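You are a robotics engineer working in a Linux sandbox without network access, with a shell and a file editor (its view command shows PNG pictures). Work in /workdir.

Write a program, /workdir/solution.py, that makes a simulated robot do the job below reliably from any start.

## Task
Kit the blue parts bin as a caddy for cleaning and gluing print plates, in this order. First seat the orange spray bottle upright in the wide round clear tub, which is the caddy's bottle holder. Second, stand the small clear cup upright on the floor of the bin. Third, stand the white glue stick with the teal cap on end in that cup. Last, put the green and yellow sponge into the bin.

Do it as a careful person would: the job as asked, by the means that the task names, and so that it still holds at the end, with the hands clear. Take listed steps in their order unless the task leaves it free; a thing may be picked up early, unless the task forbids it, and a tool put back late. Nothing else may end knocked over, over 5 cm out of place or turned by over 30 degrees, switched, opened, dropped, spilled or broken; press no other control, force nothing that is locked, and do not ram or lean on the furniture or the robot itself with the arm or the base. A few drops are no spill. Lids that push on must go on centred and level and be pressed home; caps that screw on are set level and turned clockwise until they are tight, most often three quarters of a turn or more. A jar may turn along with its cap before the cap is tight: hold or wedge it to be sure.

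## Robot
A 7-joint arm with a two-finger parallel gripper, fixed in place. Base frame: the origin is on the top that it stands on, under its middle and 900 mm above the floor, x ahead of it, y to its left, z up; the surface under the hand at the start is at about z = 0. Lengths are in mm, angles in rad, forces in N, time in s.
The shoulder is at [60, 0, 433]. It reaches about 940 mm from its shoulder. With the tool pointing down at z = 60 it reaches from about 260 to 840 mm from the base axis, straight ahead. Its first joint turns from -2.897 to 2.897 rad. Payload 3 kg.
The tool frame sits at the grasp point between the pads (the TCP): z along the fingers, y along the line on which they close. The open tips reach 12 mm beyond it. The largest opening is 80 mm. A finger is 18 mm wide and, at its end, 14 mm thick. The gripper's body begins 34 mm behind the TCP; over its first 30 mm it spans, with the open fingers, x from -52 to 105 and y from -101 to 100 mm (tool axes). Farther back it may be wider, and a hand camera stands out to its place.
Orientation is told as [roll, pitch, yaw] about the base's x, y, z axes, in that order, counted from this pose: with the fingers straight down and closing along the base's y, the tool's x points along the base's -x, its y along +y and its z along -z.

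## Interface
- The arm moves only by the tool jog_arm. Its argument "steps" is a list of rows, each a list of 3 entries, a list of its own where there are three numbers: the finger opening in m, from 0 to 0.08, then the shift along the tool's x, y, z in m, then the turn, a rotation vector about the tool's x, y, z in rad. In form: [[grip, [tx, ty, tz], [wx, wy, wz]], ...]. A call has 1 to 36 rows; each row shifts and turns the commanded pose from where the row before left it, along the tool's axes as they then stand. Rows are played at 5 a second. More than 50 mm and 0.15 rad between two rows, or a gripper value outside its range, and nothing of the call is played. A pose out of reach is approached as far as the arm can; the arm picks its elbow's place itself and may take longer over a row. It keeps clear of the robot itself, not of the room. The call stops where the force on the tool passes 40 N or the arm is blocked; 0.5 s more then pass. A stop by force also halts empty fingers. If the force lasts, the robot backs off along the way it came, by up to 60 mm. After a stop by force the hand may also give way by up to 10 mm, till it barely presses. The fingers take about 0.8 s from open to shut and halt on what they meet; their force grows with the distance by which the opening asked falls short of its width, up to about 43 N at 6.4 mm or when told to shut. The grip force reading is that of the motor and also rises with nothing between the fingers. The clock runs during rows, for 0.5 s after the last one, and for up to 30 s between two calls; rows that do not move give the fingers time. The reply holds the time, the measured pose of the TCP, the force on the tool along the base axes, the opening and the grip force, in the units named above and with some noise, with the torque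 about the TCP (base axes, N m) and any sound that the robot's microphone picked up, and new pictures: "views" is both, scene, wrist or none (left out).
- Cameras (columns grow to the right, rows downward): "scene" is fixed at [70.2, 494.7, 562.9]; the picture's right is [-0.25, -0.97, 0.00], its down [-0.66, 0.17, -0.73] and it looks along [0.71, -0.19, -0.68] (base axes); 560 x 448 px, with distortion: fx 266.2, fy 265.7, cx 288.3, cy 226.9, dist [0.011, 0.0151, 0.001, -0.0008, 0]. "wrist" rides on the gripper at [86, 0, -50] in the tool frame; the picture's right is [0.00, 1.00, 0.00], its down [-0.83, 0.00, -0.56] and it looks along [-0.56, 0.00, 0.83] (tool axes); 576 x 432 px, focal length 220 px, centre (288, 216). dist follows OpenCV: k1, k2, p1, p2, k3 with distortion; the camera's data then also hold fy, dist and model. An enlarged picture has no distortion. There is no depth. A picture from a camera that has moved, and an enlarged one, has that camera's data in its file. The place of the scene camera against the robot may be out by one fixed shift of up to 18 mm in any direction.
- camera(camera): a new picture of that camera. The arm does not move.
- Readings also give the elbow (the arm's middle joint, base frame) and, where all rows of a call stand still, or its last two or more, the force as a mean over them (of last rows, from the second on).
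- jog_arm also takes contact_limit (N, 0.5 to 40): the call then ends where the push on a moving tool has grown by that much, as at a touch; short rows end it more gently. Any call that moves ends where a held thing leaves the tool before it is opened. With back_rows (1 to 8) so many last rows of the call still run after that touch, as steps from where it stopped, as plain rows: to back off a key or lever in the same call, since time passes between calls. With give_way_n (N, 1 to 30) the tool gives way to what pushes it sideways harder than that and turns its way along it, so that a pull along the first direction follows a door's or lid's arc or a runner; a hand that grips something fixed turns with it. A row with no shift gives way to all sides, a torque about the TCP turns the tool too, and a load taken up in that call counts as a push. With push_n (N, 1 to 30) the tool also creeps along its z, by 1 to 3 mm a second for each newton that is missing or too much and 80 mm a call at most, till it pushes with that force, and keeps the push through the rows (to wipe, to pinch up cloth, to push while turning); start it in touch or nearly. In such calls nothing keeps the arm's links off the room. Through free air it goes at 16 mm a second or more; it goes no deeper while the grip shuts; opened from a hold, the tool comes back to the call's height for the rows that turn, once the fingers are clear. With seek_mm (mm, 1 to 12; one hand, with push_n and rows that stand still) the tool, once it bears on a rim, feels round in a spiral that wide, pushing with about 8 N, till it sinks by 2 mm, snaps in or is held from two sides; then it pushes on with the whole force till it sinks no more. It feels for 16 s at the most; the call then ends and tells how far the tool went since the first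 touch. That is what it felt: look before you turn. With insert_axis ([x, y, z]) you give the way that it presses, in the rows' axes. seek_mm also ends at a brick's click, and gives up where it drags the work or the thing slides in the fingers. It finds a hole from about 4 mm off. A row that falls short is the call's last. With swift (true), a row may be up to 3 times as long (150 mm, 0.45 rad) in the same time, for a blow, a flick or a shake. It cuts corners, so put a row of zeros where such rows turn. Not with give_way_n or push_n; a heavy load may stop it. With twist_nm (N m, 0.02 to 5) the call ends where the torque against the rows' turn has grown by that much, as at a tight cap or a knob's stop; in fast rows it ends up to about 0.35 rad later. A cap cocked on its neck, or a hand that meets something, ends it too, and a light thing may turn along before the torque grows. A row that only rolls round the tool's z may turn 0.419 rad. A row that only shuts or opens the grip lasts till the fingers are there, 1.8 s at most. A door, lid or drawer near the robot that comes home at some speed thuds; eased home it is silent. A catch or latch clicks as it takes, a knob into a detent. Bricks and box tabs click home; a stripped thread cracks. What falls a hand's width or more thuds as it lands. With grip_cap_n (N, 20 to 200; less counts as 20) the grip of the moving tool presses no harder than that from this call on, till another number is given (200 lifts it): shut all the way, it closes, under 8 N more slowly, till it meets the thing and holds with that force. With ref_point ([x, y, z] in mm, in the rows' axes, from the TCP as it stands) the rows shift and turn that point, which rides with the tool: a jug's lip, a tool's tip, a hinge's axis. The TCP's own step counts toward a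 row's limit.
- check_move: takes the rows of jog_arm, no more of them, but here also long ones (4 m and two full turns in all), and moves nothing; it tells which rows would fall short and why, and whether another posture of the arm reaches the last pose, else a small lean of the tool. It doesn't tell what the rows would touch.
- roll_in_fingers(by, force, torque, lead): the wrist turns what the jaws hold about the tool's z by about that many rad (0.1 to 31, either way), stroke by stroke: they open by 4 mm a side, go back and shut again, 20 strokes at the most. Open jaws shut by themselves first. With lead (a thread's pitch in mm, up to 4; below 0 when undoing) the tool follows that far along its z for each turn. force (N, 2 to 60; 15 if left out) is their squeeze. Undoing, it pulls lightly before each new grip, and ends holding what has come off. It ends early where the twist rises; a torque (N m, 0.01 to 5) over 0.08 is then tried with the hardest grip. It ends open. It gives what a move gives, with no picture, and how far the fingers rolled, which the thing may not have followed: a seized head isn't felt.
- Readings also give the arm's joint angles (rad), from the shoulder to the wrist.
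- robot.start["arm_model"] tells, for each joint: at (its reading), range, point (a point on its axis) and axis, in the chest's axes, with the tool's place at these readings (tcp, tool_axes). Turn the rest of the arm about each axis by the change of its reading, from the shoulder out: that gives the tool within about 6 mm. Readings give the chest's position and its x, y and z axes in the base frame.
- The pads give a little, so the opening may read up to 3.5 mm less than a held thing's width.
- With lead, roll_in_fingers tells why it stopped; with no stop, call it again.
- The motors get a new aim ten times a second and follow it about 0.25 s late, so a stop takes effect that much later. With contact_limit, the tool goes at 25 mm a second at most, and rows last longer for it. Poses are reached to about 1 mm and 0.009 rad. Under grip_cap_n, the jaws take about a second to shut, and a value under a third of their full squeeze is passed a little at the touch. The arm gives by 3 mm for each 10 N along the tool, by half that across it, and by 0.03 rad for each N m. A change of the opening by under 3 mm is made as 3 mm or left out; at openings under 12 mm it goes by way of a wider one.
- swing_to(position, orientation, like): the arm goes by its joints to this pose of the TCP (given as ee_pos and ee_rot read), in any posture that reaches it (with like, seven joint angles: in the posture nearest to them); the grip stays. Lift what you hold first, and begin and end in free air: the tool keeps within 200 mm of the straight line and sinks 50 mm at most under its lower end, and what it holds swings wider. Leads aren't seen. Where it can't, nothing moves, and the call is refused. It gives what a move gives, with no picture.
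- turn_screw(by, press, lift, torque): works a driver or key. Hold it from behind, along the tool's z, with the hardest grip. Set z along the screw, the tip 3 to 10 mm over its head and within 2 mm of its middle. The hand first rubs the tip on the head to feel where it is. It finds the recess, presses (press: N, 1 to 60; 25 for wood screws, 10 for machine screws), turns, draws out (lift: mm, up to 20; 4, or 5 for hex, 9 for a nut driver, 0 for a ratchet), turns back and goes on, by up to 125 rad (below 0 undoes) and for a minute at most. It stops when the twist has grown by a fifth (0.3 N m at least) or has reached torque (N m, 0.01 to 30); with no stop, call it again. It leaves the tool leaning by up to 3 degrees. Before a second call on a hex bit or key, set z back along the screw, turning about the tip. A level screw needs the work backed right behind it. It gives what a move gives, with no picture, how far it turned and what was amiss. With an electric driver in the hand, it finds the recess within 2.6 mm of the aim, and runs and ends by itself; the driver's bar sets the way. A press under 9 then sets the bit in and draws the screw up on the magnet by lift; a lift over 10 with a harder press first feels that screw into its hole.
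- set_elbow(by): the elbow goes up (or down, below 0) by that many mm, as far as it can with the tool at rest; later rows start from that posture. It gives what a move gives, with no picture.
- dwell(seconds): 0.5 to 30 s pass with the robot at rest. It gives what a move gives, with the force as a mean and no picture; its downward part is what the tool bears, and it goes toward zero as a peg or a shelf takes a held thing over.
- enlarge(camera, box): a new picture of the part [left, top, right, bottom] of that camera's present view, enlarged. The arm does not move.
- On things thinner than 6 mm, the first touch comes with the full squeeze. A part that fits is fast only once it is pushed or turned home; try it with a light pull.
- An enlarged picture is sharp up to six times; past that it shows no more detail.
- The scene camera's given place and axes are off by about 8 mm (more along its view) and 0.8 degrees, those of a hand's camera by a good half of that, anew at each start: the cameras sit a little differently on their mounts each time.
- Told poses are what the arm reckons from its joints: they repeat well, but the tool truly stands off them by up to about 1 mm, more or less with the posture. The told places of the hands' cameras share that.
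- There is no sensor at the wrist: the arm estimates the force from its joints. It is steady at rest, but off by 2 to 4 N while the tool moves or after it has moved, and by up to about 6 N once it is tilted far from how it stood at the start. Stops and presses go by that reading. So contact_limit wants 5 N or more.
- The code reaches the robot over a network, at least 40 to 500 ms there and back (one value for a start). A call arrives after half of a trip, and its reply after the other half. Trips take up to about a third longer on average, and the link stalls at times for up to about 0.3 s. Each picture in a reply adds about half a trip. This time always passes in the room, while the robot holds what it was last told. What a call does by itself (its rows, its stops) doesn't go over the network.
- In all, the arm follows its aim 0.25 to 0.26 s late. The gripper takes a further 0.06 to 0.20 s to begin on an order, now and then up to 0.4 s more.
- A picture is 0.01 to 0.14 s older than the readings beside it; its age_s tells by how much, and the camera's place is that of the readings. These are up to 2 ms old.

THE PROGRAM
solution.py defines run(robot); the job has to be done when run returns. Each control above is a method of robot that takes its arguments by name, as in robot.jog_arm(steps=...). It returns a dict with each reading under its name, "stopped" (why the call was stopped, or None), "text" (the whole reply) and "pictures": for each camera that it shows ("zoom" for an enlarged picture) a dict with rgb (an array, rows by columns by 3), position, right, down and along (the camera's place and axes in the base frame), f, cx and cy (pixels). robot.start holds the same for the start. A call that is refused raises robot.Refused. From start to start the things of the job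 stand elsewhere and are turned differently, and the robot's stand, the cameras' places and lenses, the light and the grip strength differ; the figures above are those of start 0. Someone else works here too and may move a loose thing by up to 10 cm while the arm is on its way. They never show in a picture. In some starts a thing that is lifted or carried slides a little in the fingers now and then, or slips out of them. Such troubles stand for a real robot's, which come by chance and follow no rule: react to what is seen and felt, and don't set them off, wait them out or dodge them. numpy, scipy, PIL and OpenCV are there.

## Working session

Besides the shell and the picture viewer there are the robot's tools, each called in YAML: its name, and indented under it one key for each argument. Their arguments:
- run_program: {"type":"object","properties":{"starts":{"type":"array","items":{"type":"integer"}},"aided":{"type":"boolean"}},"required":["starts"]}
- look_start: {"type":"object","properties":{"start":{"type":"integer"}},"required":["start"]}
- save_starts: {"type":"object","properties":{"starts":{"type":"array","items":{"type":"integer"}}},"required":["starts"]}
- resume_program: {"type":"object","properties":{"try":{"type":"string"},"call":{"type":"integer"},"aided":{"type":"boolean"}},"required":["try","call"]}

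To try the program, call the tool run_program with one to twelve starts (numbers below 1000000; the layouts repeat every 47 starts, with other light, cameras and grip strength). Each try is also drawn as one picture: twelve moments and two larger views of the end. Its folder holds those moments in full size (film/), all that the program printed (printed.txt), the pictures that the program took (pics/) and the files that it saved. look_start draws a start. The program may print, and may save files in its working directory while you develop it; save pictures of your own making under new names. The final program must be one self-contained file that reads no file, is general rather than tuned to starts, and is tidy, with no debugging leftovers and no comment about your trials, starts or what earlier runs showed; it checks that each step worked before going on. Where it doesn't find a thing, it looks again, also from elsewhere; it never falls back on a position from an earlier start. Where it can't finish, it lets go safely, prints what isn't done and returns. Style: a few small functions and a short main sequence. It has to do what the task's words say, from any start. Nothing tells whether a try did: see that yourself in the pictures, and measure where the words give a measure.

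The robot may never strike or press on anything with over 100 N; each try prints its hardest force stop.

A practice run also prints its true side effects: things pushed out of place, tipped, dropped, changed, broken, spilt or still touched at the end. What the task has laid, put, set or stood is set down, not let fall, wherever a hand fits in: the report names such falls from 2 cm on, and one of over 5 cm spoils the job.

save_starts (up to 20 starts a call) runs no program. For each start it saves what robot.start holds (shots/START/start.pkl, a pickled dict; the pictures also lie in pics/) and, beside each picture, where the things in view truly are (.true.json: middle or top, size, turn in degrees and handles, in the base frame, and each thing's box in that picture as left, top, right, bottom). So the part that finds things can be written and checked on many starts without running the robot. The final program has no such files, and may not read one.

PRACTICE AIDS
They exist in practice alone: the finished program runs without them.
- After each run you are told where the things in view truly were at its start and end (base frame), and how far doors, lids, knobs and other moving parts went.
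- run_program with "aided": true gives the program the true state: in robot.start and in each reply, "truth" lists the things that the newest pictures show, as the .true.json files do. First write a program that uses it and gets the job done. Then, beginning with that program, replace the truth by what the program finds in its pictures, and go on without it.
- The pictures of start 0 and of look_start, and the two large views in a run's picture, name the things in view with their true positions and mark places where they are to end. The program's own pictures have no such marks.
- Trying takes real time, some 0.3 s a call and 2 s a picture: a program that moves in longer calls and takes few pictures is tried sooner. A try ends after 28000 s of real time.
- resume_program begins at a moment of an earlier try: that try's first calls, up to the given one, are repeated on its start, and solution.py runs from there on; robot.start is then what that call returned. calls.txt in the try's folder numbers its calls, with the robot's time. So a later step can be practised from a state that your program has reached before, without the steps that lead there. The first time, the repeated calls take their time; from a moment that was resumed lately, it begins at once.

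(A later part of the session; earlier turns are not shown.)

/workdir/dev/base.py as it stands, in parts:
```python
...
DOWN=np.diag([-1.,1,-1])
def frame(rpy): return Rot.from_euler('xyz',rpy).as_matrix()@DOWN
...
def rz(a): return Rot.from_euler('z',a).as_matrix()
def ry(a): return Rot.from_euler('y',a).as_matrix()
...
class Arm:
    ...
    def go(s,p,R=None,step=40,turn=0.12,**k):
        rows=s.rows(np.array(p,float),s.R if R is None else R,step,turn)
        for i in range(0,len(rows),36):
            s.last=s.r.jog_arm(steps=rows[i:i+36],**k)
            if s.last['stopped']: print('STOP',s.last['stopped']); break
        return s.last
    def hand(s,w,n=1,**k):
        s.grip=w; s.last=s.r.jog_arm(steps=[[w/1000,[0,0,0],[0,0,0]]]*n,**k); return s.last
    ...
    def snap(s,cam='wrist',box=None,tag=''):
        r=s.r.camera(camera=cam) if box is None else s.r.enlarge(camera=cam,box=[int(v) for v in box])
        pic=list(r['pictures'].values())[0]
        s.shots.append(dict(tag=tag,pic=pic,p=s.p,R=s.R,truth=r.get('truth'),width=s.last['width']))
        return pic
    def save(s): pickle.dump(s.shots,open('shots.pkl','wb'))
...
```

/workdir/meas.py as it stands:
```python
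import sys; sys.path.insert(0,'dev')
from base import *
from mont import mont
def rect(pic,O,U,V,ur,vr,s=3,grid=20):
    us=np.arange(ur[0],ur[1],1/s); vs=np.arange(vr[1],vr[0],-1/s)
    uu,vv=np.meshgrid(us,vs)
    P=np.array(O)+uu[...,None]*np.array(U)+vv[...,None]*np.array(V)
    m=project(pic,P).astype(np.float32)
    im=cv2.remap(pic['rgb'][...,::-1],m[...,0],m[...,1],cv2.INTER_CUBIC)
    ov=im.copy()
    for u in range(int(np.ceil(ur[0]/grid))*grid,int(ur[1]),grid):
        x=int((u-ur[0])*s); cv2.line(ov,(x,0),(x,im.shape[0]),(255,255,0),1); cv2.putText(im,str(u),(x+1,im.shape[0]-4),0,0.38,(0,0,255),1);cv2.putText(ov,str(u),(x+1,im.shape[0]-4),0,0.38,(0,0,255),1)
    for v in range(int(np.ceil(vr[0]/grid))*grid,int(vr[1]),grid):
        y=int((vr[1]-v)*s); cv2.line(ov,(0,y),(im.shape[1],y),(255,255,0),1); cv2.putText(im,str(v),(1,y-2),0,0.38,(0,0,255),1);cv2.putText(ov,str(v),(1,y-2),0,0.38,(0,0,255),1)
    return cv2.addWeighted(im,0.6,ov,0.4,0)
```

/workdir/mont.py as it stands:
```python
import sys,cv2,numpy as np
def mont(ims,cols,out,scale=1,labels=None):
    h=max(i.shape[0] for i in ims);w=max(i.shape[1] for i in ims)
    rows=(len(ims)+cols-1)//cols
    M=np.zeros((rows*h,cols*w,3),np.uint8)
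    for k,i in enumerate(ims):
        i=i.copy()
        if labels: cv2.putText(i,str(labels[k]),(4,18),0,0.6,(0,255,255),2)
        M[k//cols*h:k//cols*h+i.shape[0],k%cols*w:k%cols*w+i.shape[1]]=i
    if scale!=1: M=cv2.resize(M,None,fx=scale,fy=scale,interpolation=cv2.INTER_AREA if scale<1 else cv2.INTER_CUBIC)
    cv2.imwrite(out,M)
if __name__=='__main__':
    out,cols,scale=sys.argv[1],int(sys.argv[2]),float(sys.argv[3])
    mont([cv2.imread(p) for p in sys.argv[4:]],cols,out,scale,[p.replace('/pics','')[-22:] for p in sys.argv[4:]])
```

View /workdir/v/a.png

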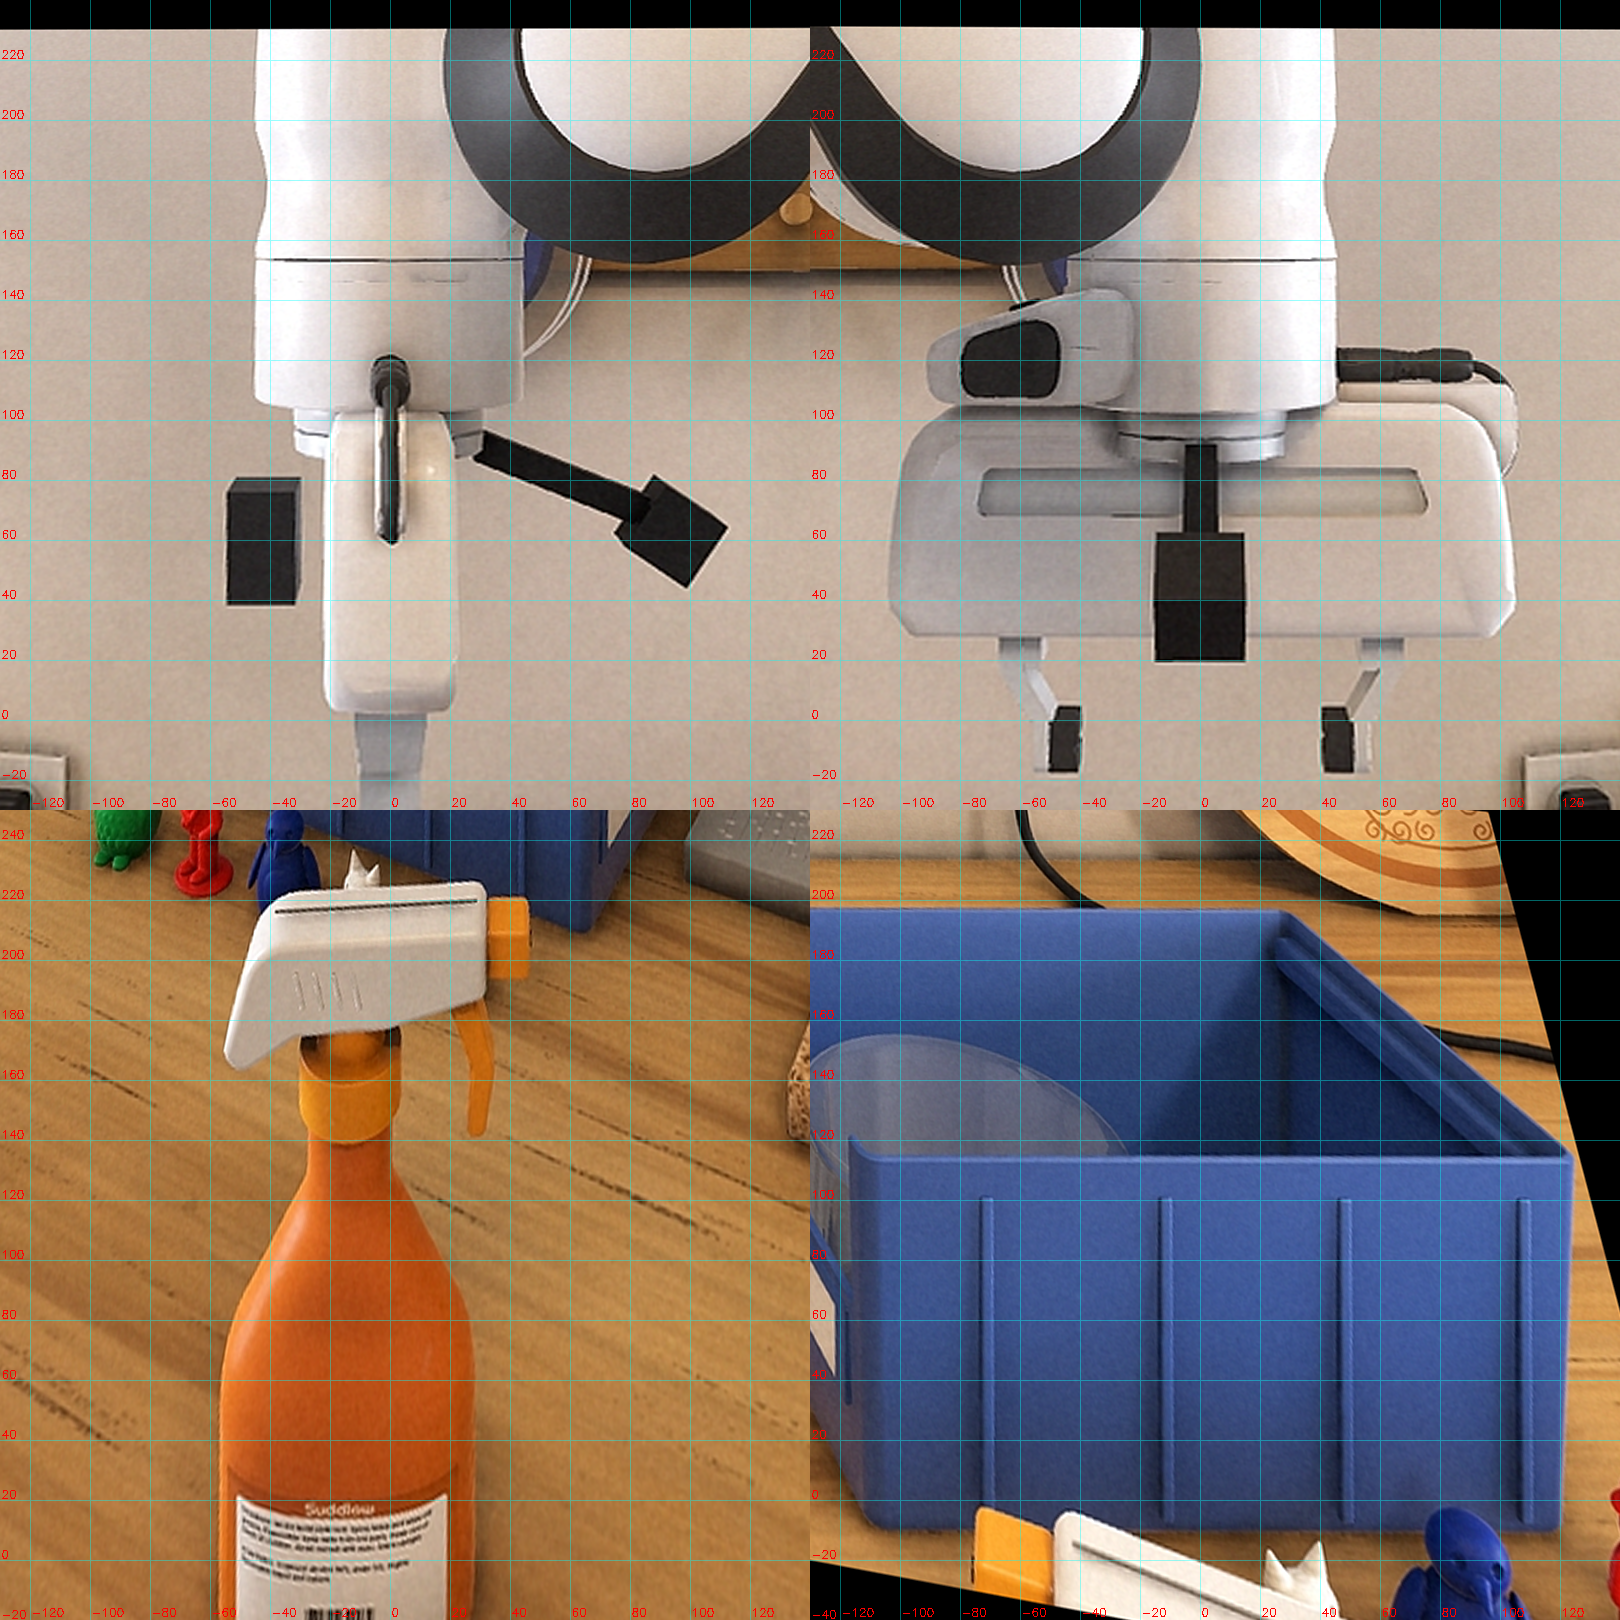

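```bash
cd /workdir
python3 - <<'E'
import json,numpy as np,collections
D=collections.defaultdict(list)
for s in range(47):
    T={}
    for c in ('scene','wrist'):
        for t in json.load(open(f'shots/{s}/pics/000_{c}.true.json'))['things']: T[t['name']]=t
    b=T['parts bin'];a=np.radians(b['yaw']);M=np.array([[np.cos(a),np.sin(a)],[-np.sin(a),np.cos(a)]])
    for n,t in T.items():
        if 'centre' in t: D[n].append((M@(np.array(t['centre'][:2])-b['centre'][:2]),t.get('size'),(t.get('yaw',0)-b['yaw']+180)%360-180,s))
    D['shoulder'].append((M@(np.array([60,0])-b['centre'][:2]),None,0,s))
for n,v in D.items():
    P=np.array([x[0] for x in v]); print(n,len(v),P.min(0).round(),P.max(0).round(),v[0][1],v[0][2])
print(sorted(set(tuple(x[0].round(-1)) for x in D['shoulder'])))
import cv2
im=np.full((900,1300,3),255,np.uint8)
f=lambda p:(int(300-p[1]),int(600+p[0]))
col={'alcohol spray bottle':(0,120,255),'rinsing cup':(200,200,0),'glue stick':(255,0,0),'sponge':(0,160,0),'shoulder':(0,0,0)}
for n,v in D.items():
    if n in col:
        for p,_,_,s in v: cv2.circle(im,f(p),6,col[n],-1); cv2.putText(im,str(s),f(p+[-6,-6]),0,0.35,col[n])
    elif v[0][1]:
        p,sz,yaw,_=v[0]; a=np.radians(yaw);M=np.array([[np.cos(a),-np.sin(a)],[np.sin(a),np.cos(a)]])
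        cv2.polylines(im,[np.array([f(p+M@[i*sz[0]/2,j*sz[1]/2]) for i,j in((1,1),(1,-1),(-1,-1),(-1,1))])],True,(90,90,90)); cv2.putText(im,n[:12],f(p),0,0.35,(0,0,0))
cv2.imwrite('v/a.png',im)
E
```

```text
alcohol spray bottle 47 [-377. -396.] [-209.   89.] [99.0, 52.0, 225.0] -122.0
sample tub 47 [ -1. -51.] [  1. -49.] [110.0, 110.0, 82.0] -90.0
rinsing cup 47 [-372. -216.] [-192.  214.] [72.0, 70.0, 85.0] 98.0
glue stick 47 [-382. -539.] [-44. -69.] [25.0, 24.0, 97.0] -38.0
sponge 47 [-330. -354.] [ -77. -125.] None 45.0
parts bin 47 [0. 0.] [0. 0.] [150.0, 235.0, 125.0] 0.0
small spray bottle trigger 37 [-390. -426.] [-206.   50.] None 45.0
chick figurine 12 [-129.  -70.] [-128.  -69.] [31.0, 38.0, 39.0] -60.0
fox figurine 10 [-133.  -21.] [-132.  -20.] [35.0, 41.0, 50.0] -100.0
shoulder 47 [-342. -808.] [-250. -540.] None 0
kitchen scale tare button 11 [-111. -515.] [-110. -514.] None 45.0
kitchen scale 13 [ -25. -460.] [ -25. -459.] [170.0, 220.0, 18.0] -90.0
plastic scraper 23 [ -75. -338.] [ -75. -338.] [42.0, 140.0, 12.0] -90.0
squirrel figurine 16 [  48. -334.] [  49. -333.] [26.0, 46.0, 55.0] -140.0
cracked print 4 [-119. -587.] [ -40. -587.] [33.0, 30.0, 28.0] -110.0
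sanding block 26 [ -81. -271.] [ -80. -269.] [110.0, 62.0, 30.0] -2.0
toy sailboat 4 [  37. -585.] [  37. -585.] [32.0, 61.0, 47.0] -80.0
printed box lid 16 [  30. -200.] [  30. -199.] [110.0, 80.0, 22.0] -90.0
filament spool 11 [ 220. -660.] [ 296. -200.] [194.0, 194.0, 68.0] -70.0
scrap tin 6 [ 145. -161.] [ 146. -160.] [90.0, 88.0, 60.0] -90.0
plastic mug 3 [ 244. -240.] [ 244. -239.] [121.0, 82.0, 110.0] -150.0
print offcut 5 [ 126. -161.] [ 145. -154.] [30.0, 14.0, 10.0] -90.0
penguin figurine 5 [-132.   38.] [-131.   40.] [40.0, 34.0, 54.0] -70.0
gnome figurine 4 [-129.   94.] [-128.   95.] [34.0, 31.0, 74.0] -105.0
dryer lid 1 [ 110. -750.] [ 110. -750.] None 45.0
owl figurine 1 [-132.  150.] [-132.  150.] [37.0, 35.0, 60.0] -80.0
[(np.float64(-340.0), np.float64(-710.0)), (np.float64(-300.0), np.float64(-690.0)), (np.float64(-300.0), np.float64(-640.0)), (np.float64(-300.0), np.float64(-590.0)), (np.float64(-300.0), np.float64(-540.0)), (np.float64(-260.0), np.float64(-810.0)), (np.float64(-260.0), np.float64(-710.0)), (np.float64(-260.0), np.float64(-660.0)), (np.float64(-260.0), np.float64(-610.0)), (np.float64(-260.0), np.float64(-560.0)), (np.float64(-250.0), np.float64(-740.0))]
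```

View /workdir/v/a.png

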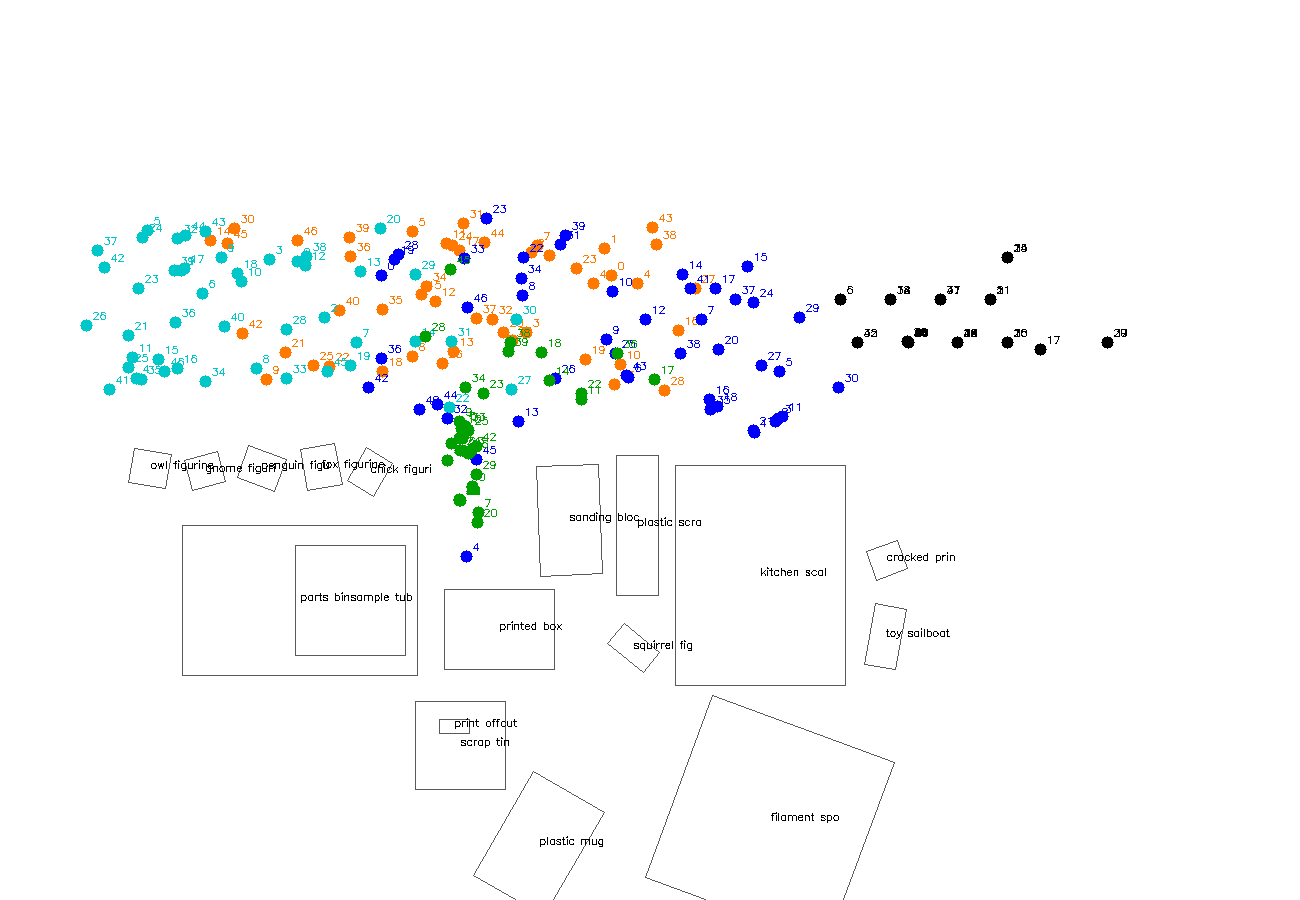

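```bash
cd /workdir; cat > dev/e3.py <<'E'
def show(a,tag): 
    l=a.last; print(tag,'t',l['time'],a.p,l['ee_rot'],'F',l['force'],'T',l['ft_torque'],'w',l['width'],l['finger_force'],l['stopped'],np.round(l['joint angles'],2))
def run(robot):
    a=Arm(robot)
    T={t['name']:t for t in robot.start['truth']}
    b=np.array(T['parts bin']['centre'])*[1,1,0]; B=rz(np.radians(T['parts bin']['yaw']))
    W=lambda x,y,z: b+B@[x,y,z]
    R=B@rz(np.pi/2)@DOWN
    a.go(W(0,-20,330),R); a.hand(0)
    a.go(W(0,-20,120),R); a.go(W(0,-20,80),R,contact_limit=8); show(a,'in tub')
    a.go(W(0,90,95),R,step=8,contact_limit=8); show(a,'tub slid')
    a.go(a.p+[0,0,100]); a.snap('scene'); 
    a.hand(30); a.go(W(-72,-80,170),R); a.go(W(-72,-80,116),R,contact_limit=8); a.hand(0,grip_cap_n=30); a.hand(0,3); show(a,'pinched')
    a.go(W(-80,-145,116),R,step=5); show(a,'pulled'); a.hand(30); a.go(a.p+[0,0,200]); a.snap('scene'); a.snap()
    a.save()
E
cat dev/base.py dev/e3.py > solution.py
```

```text
(no output)
```

run_program:
  starts: [10]
  aided: true

```text
start 10: the program ran to its end; ended at 29 s after 17 calls; force stops 0; side effects: sample bin was pushed out of place; picture: runs/007_start10/film.png
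truly, at the start (base frame, mm): alcohol spray bottle middle [279.0, 188.0, 112.0], turned -112.0 degrees; sample tub middle [636.0, 212.0, 45.0], turned -135.0 degrees; rinsing cup middle [488.0, 515.0, 43.0], turned 106.0 degrees; glue stick middle [233.0, 245.0, 49.0], turned 53.0 degrees; sponge middle [437.0, 255.0, 16.0]; parts bin middle [672.0, 248.0, 63.0], turned -45.0 degrees; small spray bottle trigger middle [290.0, 216.0, 180.0], turned to -0.0 degrees (shut 0.0, open 20.0); chick figurine middle [532.0, 289.0, 20.0], turned -105.0 degrees; sanding block middle [424.0, 113.0, 15.0], turned -47.0 degrees; fox figurine middle [563.0, 327.0, 25.0], turned -145.0 degrees; penguin figurine middle [606.0, 368.0, 27.0], turned -115.0 degrees
truly, at the end (base frame, mm): alcohol spray bottle middle [279.0, 188.0, 112.0], turned -112.0 degrees; sample tub middle [663.0, 246.0, 45.0], turned -132.0 degrees; rinsing cup middle [488.0, 515.0, 43.0], turned 106.0 degrees; sample bin top [623.0, 210.0, 4.0], turned -45.0 degrees; glue stick middle [233.0, 245.0, 49.0], turned 53.0 degrees; sponge middle [437.0, 255.0, 16.0]; parts bin middle [623.0, 210.0, 63.0], turned -45.0 degrees; small spray bottle trigger middle [290.0, 216.0, 180.0], turned to -0.0 degrees (shut 0.0, open 20.0); chick figurine middle [532.0, 289.0, 20.0], turned -105.0 degrees; sanding block middle [424.0, 113.0, 15.0], turned -47.0 degrees; fox figurine middle [563.0, 327.0, 25.0], turned -145.0 degrees; printed box lid middle [529.0, 63.0, 11.0], turned -135.0 degrees; penguin figurine middle [606.0, 368.0, 27.0], turned -115.0 degrees; plastic scraper middle [380.0, 62.0, 6.0], turned -135.0 degrees; scrap tin middle [661.0, 32.0, 30.0], turned -135.0 degrees; squirrel figurine middle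 [470.0, -23.0, 28.0], turned 175.0 degrees
truly, parts that move: small spray bottle trigger turns from 0 (shut) to 20 (open) degrees: -0 at the start, -0 to -0 on the way, -0 at the end
STOP stopped in row 1: the force on the tool changed by as much as was asked; the commanded pose now lies on the row's line, as far along as the tool got
in tub t 7.6 [657.8 233.8  90.9] [0.0, -0.004, 0.787] F [0.2, -2.3, 1.7] T [0.07, 0.09, -0.28] w 0.0 23.3 stopped in row 1: the force on the tool changed by as much as was asked; the commanded pose now lies on the row's line, as far along as the tool got [ 0.44  0.83 -0.06  1.78  0.09  0.53 -0.48]
tub slid t 12.7 [735.8 311.6  94.3] [0.004, 0.012, 0.779] F [-2.4, -1.5, 1.1] T [0.01, -0.16, -0.15] w 0.0 23.3 None [ 0.48  1.11 -0.06  1.2   0.07  0.84 -0.38]
pinched t 22.4 [564.4 242.  116.2] [-0.009, 0.002, 0.787] F [0.3, 0.6, 3.4] T [-0.35, -0.2, -0.33] w 3.1 30.4 None [ 0.52  0.61 -0.07  2.14  0.08  0.39 -0.39]
pulled t 25.8 [513.3 202.7 116.8] [-0.002, 0.005, 0.791] F [1.2, -1.0, 2.4] T [-0.39, -0.09, -0.1] w 3.1 30.3 None [ 0.49  0.5  -0.05  2.36  0.08  0.28 -0.43]
```

```bash
cd /workdir
cat > dev/kin.py <<'E'
import numpy as np
SHOULDER=np.array([60.,0,433]); UPPER,FORE=np.hypot(316,82.5),np.hypot(384,82.5)
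def unit(v): return v/np.linalg.norm(v,axis=-1,keepdims=True)
def dot(a,b): return (a*b).sum(-1)
def posture(p,R):
    """elbow-up posture, vectorised. returns dict"""
    z=R[...,2]; base=p-207*z-SHOULDER
    u=unit(np.cross(z,np.cross(base*[1,1,0],z))+1e-9)
    u=unit(np.cross(np.cross([0,0,1.],base),z))*-1
    u=np.cross(unit(np.cross([0,0,1.],base)),z); u=-unit(u)
    for _ in range(8):
        w=base-88*u; d=np.linalg.norm(w,axis=-1)
        n=unit(np.cross([0,0,1.],w)); e=w/d[...,None]; up=np.cross(e,n)
        b=np.arccos(np.clip((d*d+FORE**2-UPPER**2)/(2*d*FORE),-1,1))
        fa=b+np.arctan2(82.5,384)
        f=e*np.cos(fa)[...,None]-up*np.sin(fa)[...,None]
        t=unit(f-z*dot(f,z)[...,None]); u=t*np.where(dot(t,u)<0,-1,1)[...,None]
    elbow=w-FORE*(e*np.cos(b)[...,None]-up*np.sin(b)[...,None])
    side=np.cross(u,z)
    q6=np.arctan2(dot(f,u),dot(f,z)); q6=np.pi/2*0+q6
    q7=np.arctan2(dot(u,R[...,1]),-dot(u,R[...,0]))
    q5=np.arctan2(dot(np.cross(n,side),f),dot(n,side))
    return dict(d=d,wrist=w+SHOULDER,elbow=elbow+SHOULDER,side=side,q5=q5,q6=q6,q7=q7,f=f)
E
python3 - <<'E'
import sys; sys.path.insert(0,'dev')
from base import *; from kin import *
for p,r,q in [([339.0, 355.7, 392.7],[0,0,0],[0.883, -0.239, 0.023, 2.442, 0.007, 0.939, 0.901]),([735.8,311.6,94.3],[0.004, 0.012, 0.779],[ 0.48,1.11,-0.06,1.2,0.07,0.84,-0.38]),([513.3,202.7,116.8],[0,0,0.791],[ 0.49,0.5,-0.05,2.36,0.08,0.28,-0.43])]:
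    print({k:np.round(v,2) for k,v in posture(np.array(p),frame(r)).items()},q)
E
```

```text
{'d': np.float64(400.42), 'wrist': array([284.69, 286.46, 599.7 ]), 'elbow': array([ 63.27,   4.17, 759.55]), 'side': array([-0.79,  0.62,  0.  ]), 'q5': np.float64(0.0), 'q6': np.float64(0.94), 'q7': np.float64(0.91), 'f': array([ 0.5 ,  0.64, -0.59])} [0.883, -0.239, 0.023, 2.442, 0.007, 0.939, 0.901]
{'d': np.float64(671.62), 'wrist': array([658.25, 275.88, 302.4 ]), 'elbow': array([350.2 , 133.83, 500.35]), 'side': array([-0.42,  0.91, -0.  ]), 'q5': np.float64(-0.0), 'q6': np.float64(0.84), 'q7': np.float64(-0.35), 'f': array([ 0.67,  0.31, -0.67])} [0.48, 1.11, -0.06, 1.2, 0.07, 0.84, -0.38]
{'d': np.float64(422.9), 'wrist': array([432.97, 166.78, 323.8 ]), 'elbow': array([264.59,  91.49, 670.56]), 'side': array([-0.41,  0.91,  0.  ]), 'q5': np.float64(0.0), 'q6': np.float64(0.28), 'q7': np.float64(-0.37), 'f': array([ 0.25,  0.11, -0.96])} [0.49, 0.5, -0.05, 2.36, 0.08, 0.28, -0.43]
```

```bash
cd /workdir; cat > feas.py <<'E'
import sys; sys.path.insert(0,'dev')
from base import *; from kin import *
import itertools
def box(P,c,h):
    q=np.abs(P-c)-h; return np.linalg.norm(np.maximum(q,0),axis=-1)+np.minimum(q.max(-1),0)
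def cap(P,a,b,r):
    ab=b-a; t=np.clip(dot(P-a,ab)/dot(ab,ab),0,1); return np.linalg.norm(P-a-t[...,None]*ab,axis=-1)-r
def arm_dist(P,p,R,k):
    # P (M,3) world; p (N,3)
    L=np.einsum('nmi,nij->nmj',P[None]-p[:,None],R)
    d=np.minimum.reduce([box(L,[0,0,-69],[20,102,35]),box(L,[-42,0,-62],[10,17,21]),box(L,[92,0,-63],[17,13,19]),
      np.maximum(np.hypot(L[...,0],L[...,1])-45,np.abs(L[...,2]+195)-92), cap(L,np.array([20,-20,-125.]),np.array([48,-48,-122.]),22)])
    W=k['wrist'][:,None]; s=k['side'][:,None]
    d=np.minimum(d,cap(P[None],W-10*s,W+70*s,52))
    return d.min(1)
def bottle_pts():
    P=[]
    for z,a,b in [(100,40,25),(120,26,20),(140,15,15),(160,17,17),(175,17,17)]:
        for t in np.arange(0,6.28,.4): P.append([a*np.cos(t),b*np.sin(t),z])
    for x in np.linspace(-30,57,10):
        for y in(-13,13):
            for z in(190,207,225): P.append([x,y,z])
    P+=[[-42,-13,178],[-42,13,178],[48,0,150],[48,0,170]]
    return np.array(P,float)
BP=bottle_pts()
def best(sh,tcp,bot,byaw,dmax=712):
    # work in frame with shoulder at (60,0)
    off=np.array([60-sh[0],-sh[1],0])
    C=[(t,y) for t in np.radians(np.arange(0,36,2.5)) for y in np.radians(np.arange(-30,31,5))]
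    R=np.array([rz(np.pi/2+y)@ry(-t)@rz(np.pi)@DOWN for t,y in C])
    t=np.array([c[0] for c in C])
    z=np.maximum(127-34*np.cos(t)+19*np.sin(t),tcp[2])
    p=np.c_[np.tile(tcp[:2],(len(C),1)),z]+off
    k=posture(p,R)
    P=BP@rz(byaw).T+[*bot,7]+off
    d=arm_dist(P,p,R,k); d=np.where(k['d']<dmax,d,-99)
    i=np.argmax(d); return round(d[i]),np.degrees(C[i]).round().tolist(),round(z[i]),round(float(np.degrees(k['q7'][i])))
if __name__=='__main__':
  for sh in [(-257,-558),(-257,-708),(-300,-690),(-342,-710),(-250,-740),(-257,-808),(-245,-767)]:
    print(sh)
    for name,tcps in [('cup-',[(4,45,0),(-26,45,105),(42,38,0)]),('cup+',[(-4,45,0),(26,42,105),(-42,38,0)])]:
        res=[]
        for by in np.radians(np.arange(0,360,30)):
            n=np.array([-np.sin(by),np.cos(by)]); 
            for s in(-1,1):
                bot=np.array([0,-50])+s*10*n
                r=[best(sh,np.array(t,float),bot,by) for t in tcps]; res.append((min(x[0] for x in r),round(np.degrees(by)),s,r))
        print('  ',name,max(res))
E
python3 feas.py
```

```text
(-257, -558)
   cup- (16, 330, -1, [(16, [0.0, -30.0], 93, -173), (27, [0.0, 30.0], 105, 129), (16, [0.0, -30.0], 93, -177)])
   cup+ (19, 210, 1, [(19, [0.0, -30.0], 93, -173), (24, [0.0, -30.0], 105, -175), (22, [0.0, -10.0], 93, 170)])
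(-257, -708)
   cup- (10, 330, -1, [(13, [5.0, 30.0], 95, 128), (27, [0.0, 30.0], 105, 133), (10, [5.0, -20.0], 95, 178)])
   cup+ (14, 330, -1, [(14, [2.0, 15.0], 94, 145), (21, [5.0, 15.0], 105, 142), (19, [0.0, -30.0], 93, -166)])
(-300, -690)
   cup- (9, 330, -1, [(14, [2.0, -5.0], 94, 162), (27, [0.0, 30.0], 105, 130), (9, [7.0, 15.0], 96, 135)])
   cup+ (15, 330, -1, [(15, [2.0, 30.0], 94, 126), (22, [5.0, 15.0], 105, 138), (20, [0.0, -30.0], 93, -170)])
(-342, -710)
   cup- (-4, 330, -1, [(1, [15.0, -30.0], 99, -173), (13, [10.0, -30.0], 105, -171), (-4, [22.0, -10.0], 103, 153)])
   cup+ (1, 330, -1, [(2, [15.0, 5.0], 99, 143), (1, [18.0, -30.0], 105, -175), (11, [7.0, -30.0], 96, -171)])
(-250, -740)
   cup- (0, 180, 1, [(0, [20.0, 30.0], 102, 117), (11, [10.0, 10.0], 105, 150), (1, [20.0, 20.0], 102, 125)])
   cup+ (3, 330, -1, [(3, [12.0, -30.0], 98, -164), (3, [15.0, -30.0], 105, -166), (11, [7.0, -30.0], 96, -163)])
(-257, -808)
   cup- (-99, 330, 1, [(-99, [0.0, -30.0], 93, -167), (-99, [0.0, -30.0], 105, -165), (-99, [0.0, -30.0], 93, -169)])
   cup+ (-99, 330, 1, [(-99, [0.0, -30.0], 93, -167), (-99, [0.0, -30.0], 105, -168), (-18, [35.0, -15.0], 110, -178)])
(-245, -767)
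   cup- (-11, 180, 1, [(-9, [25.0, -30.0], 104, -158), (-2, [20.0, 5.0], 105, 151), (-11, [35.0, 15.0], 110, 114)])
   cup+ (-10, 0, -1, [(-3, [22.0, -30.0], 103, -159), (-10, [25.0, -30.0], 105, -161), (9, [15.0, -15.0], 99, -179)])
```

```bash
cd /workdir
python3 - <<'E'
from meas import *
ims=[]
for s,c in [(1,'wrist'),(1,'scene'),(9,'scene'),(5,'scene')]:
    st=pickle.load(open(f'shots/{s}/start.pkl','rb'))
    ims.append(rect(st['pictures'][c],[0,0,100],[1,0,0],[0,1,0],(-250,350),(-300,300),s=1.1,grid=50))
mont(ims,2,'v/a.png')
E
```

```text
(no output)
```

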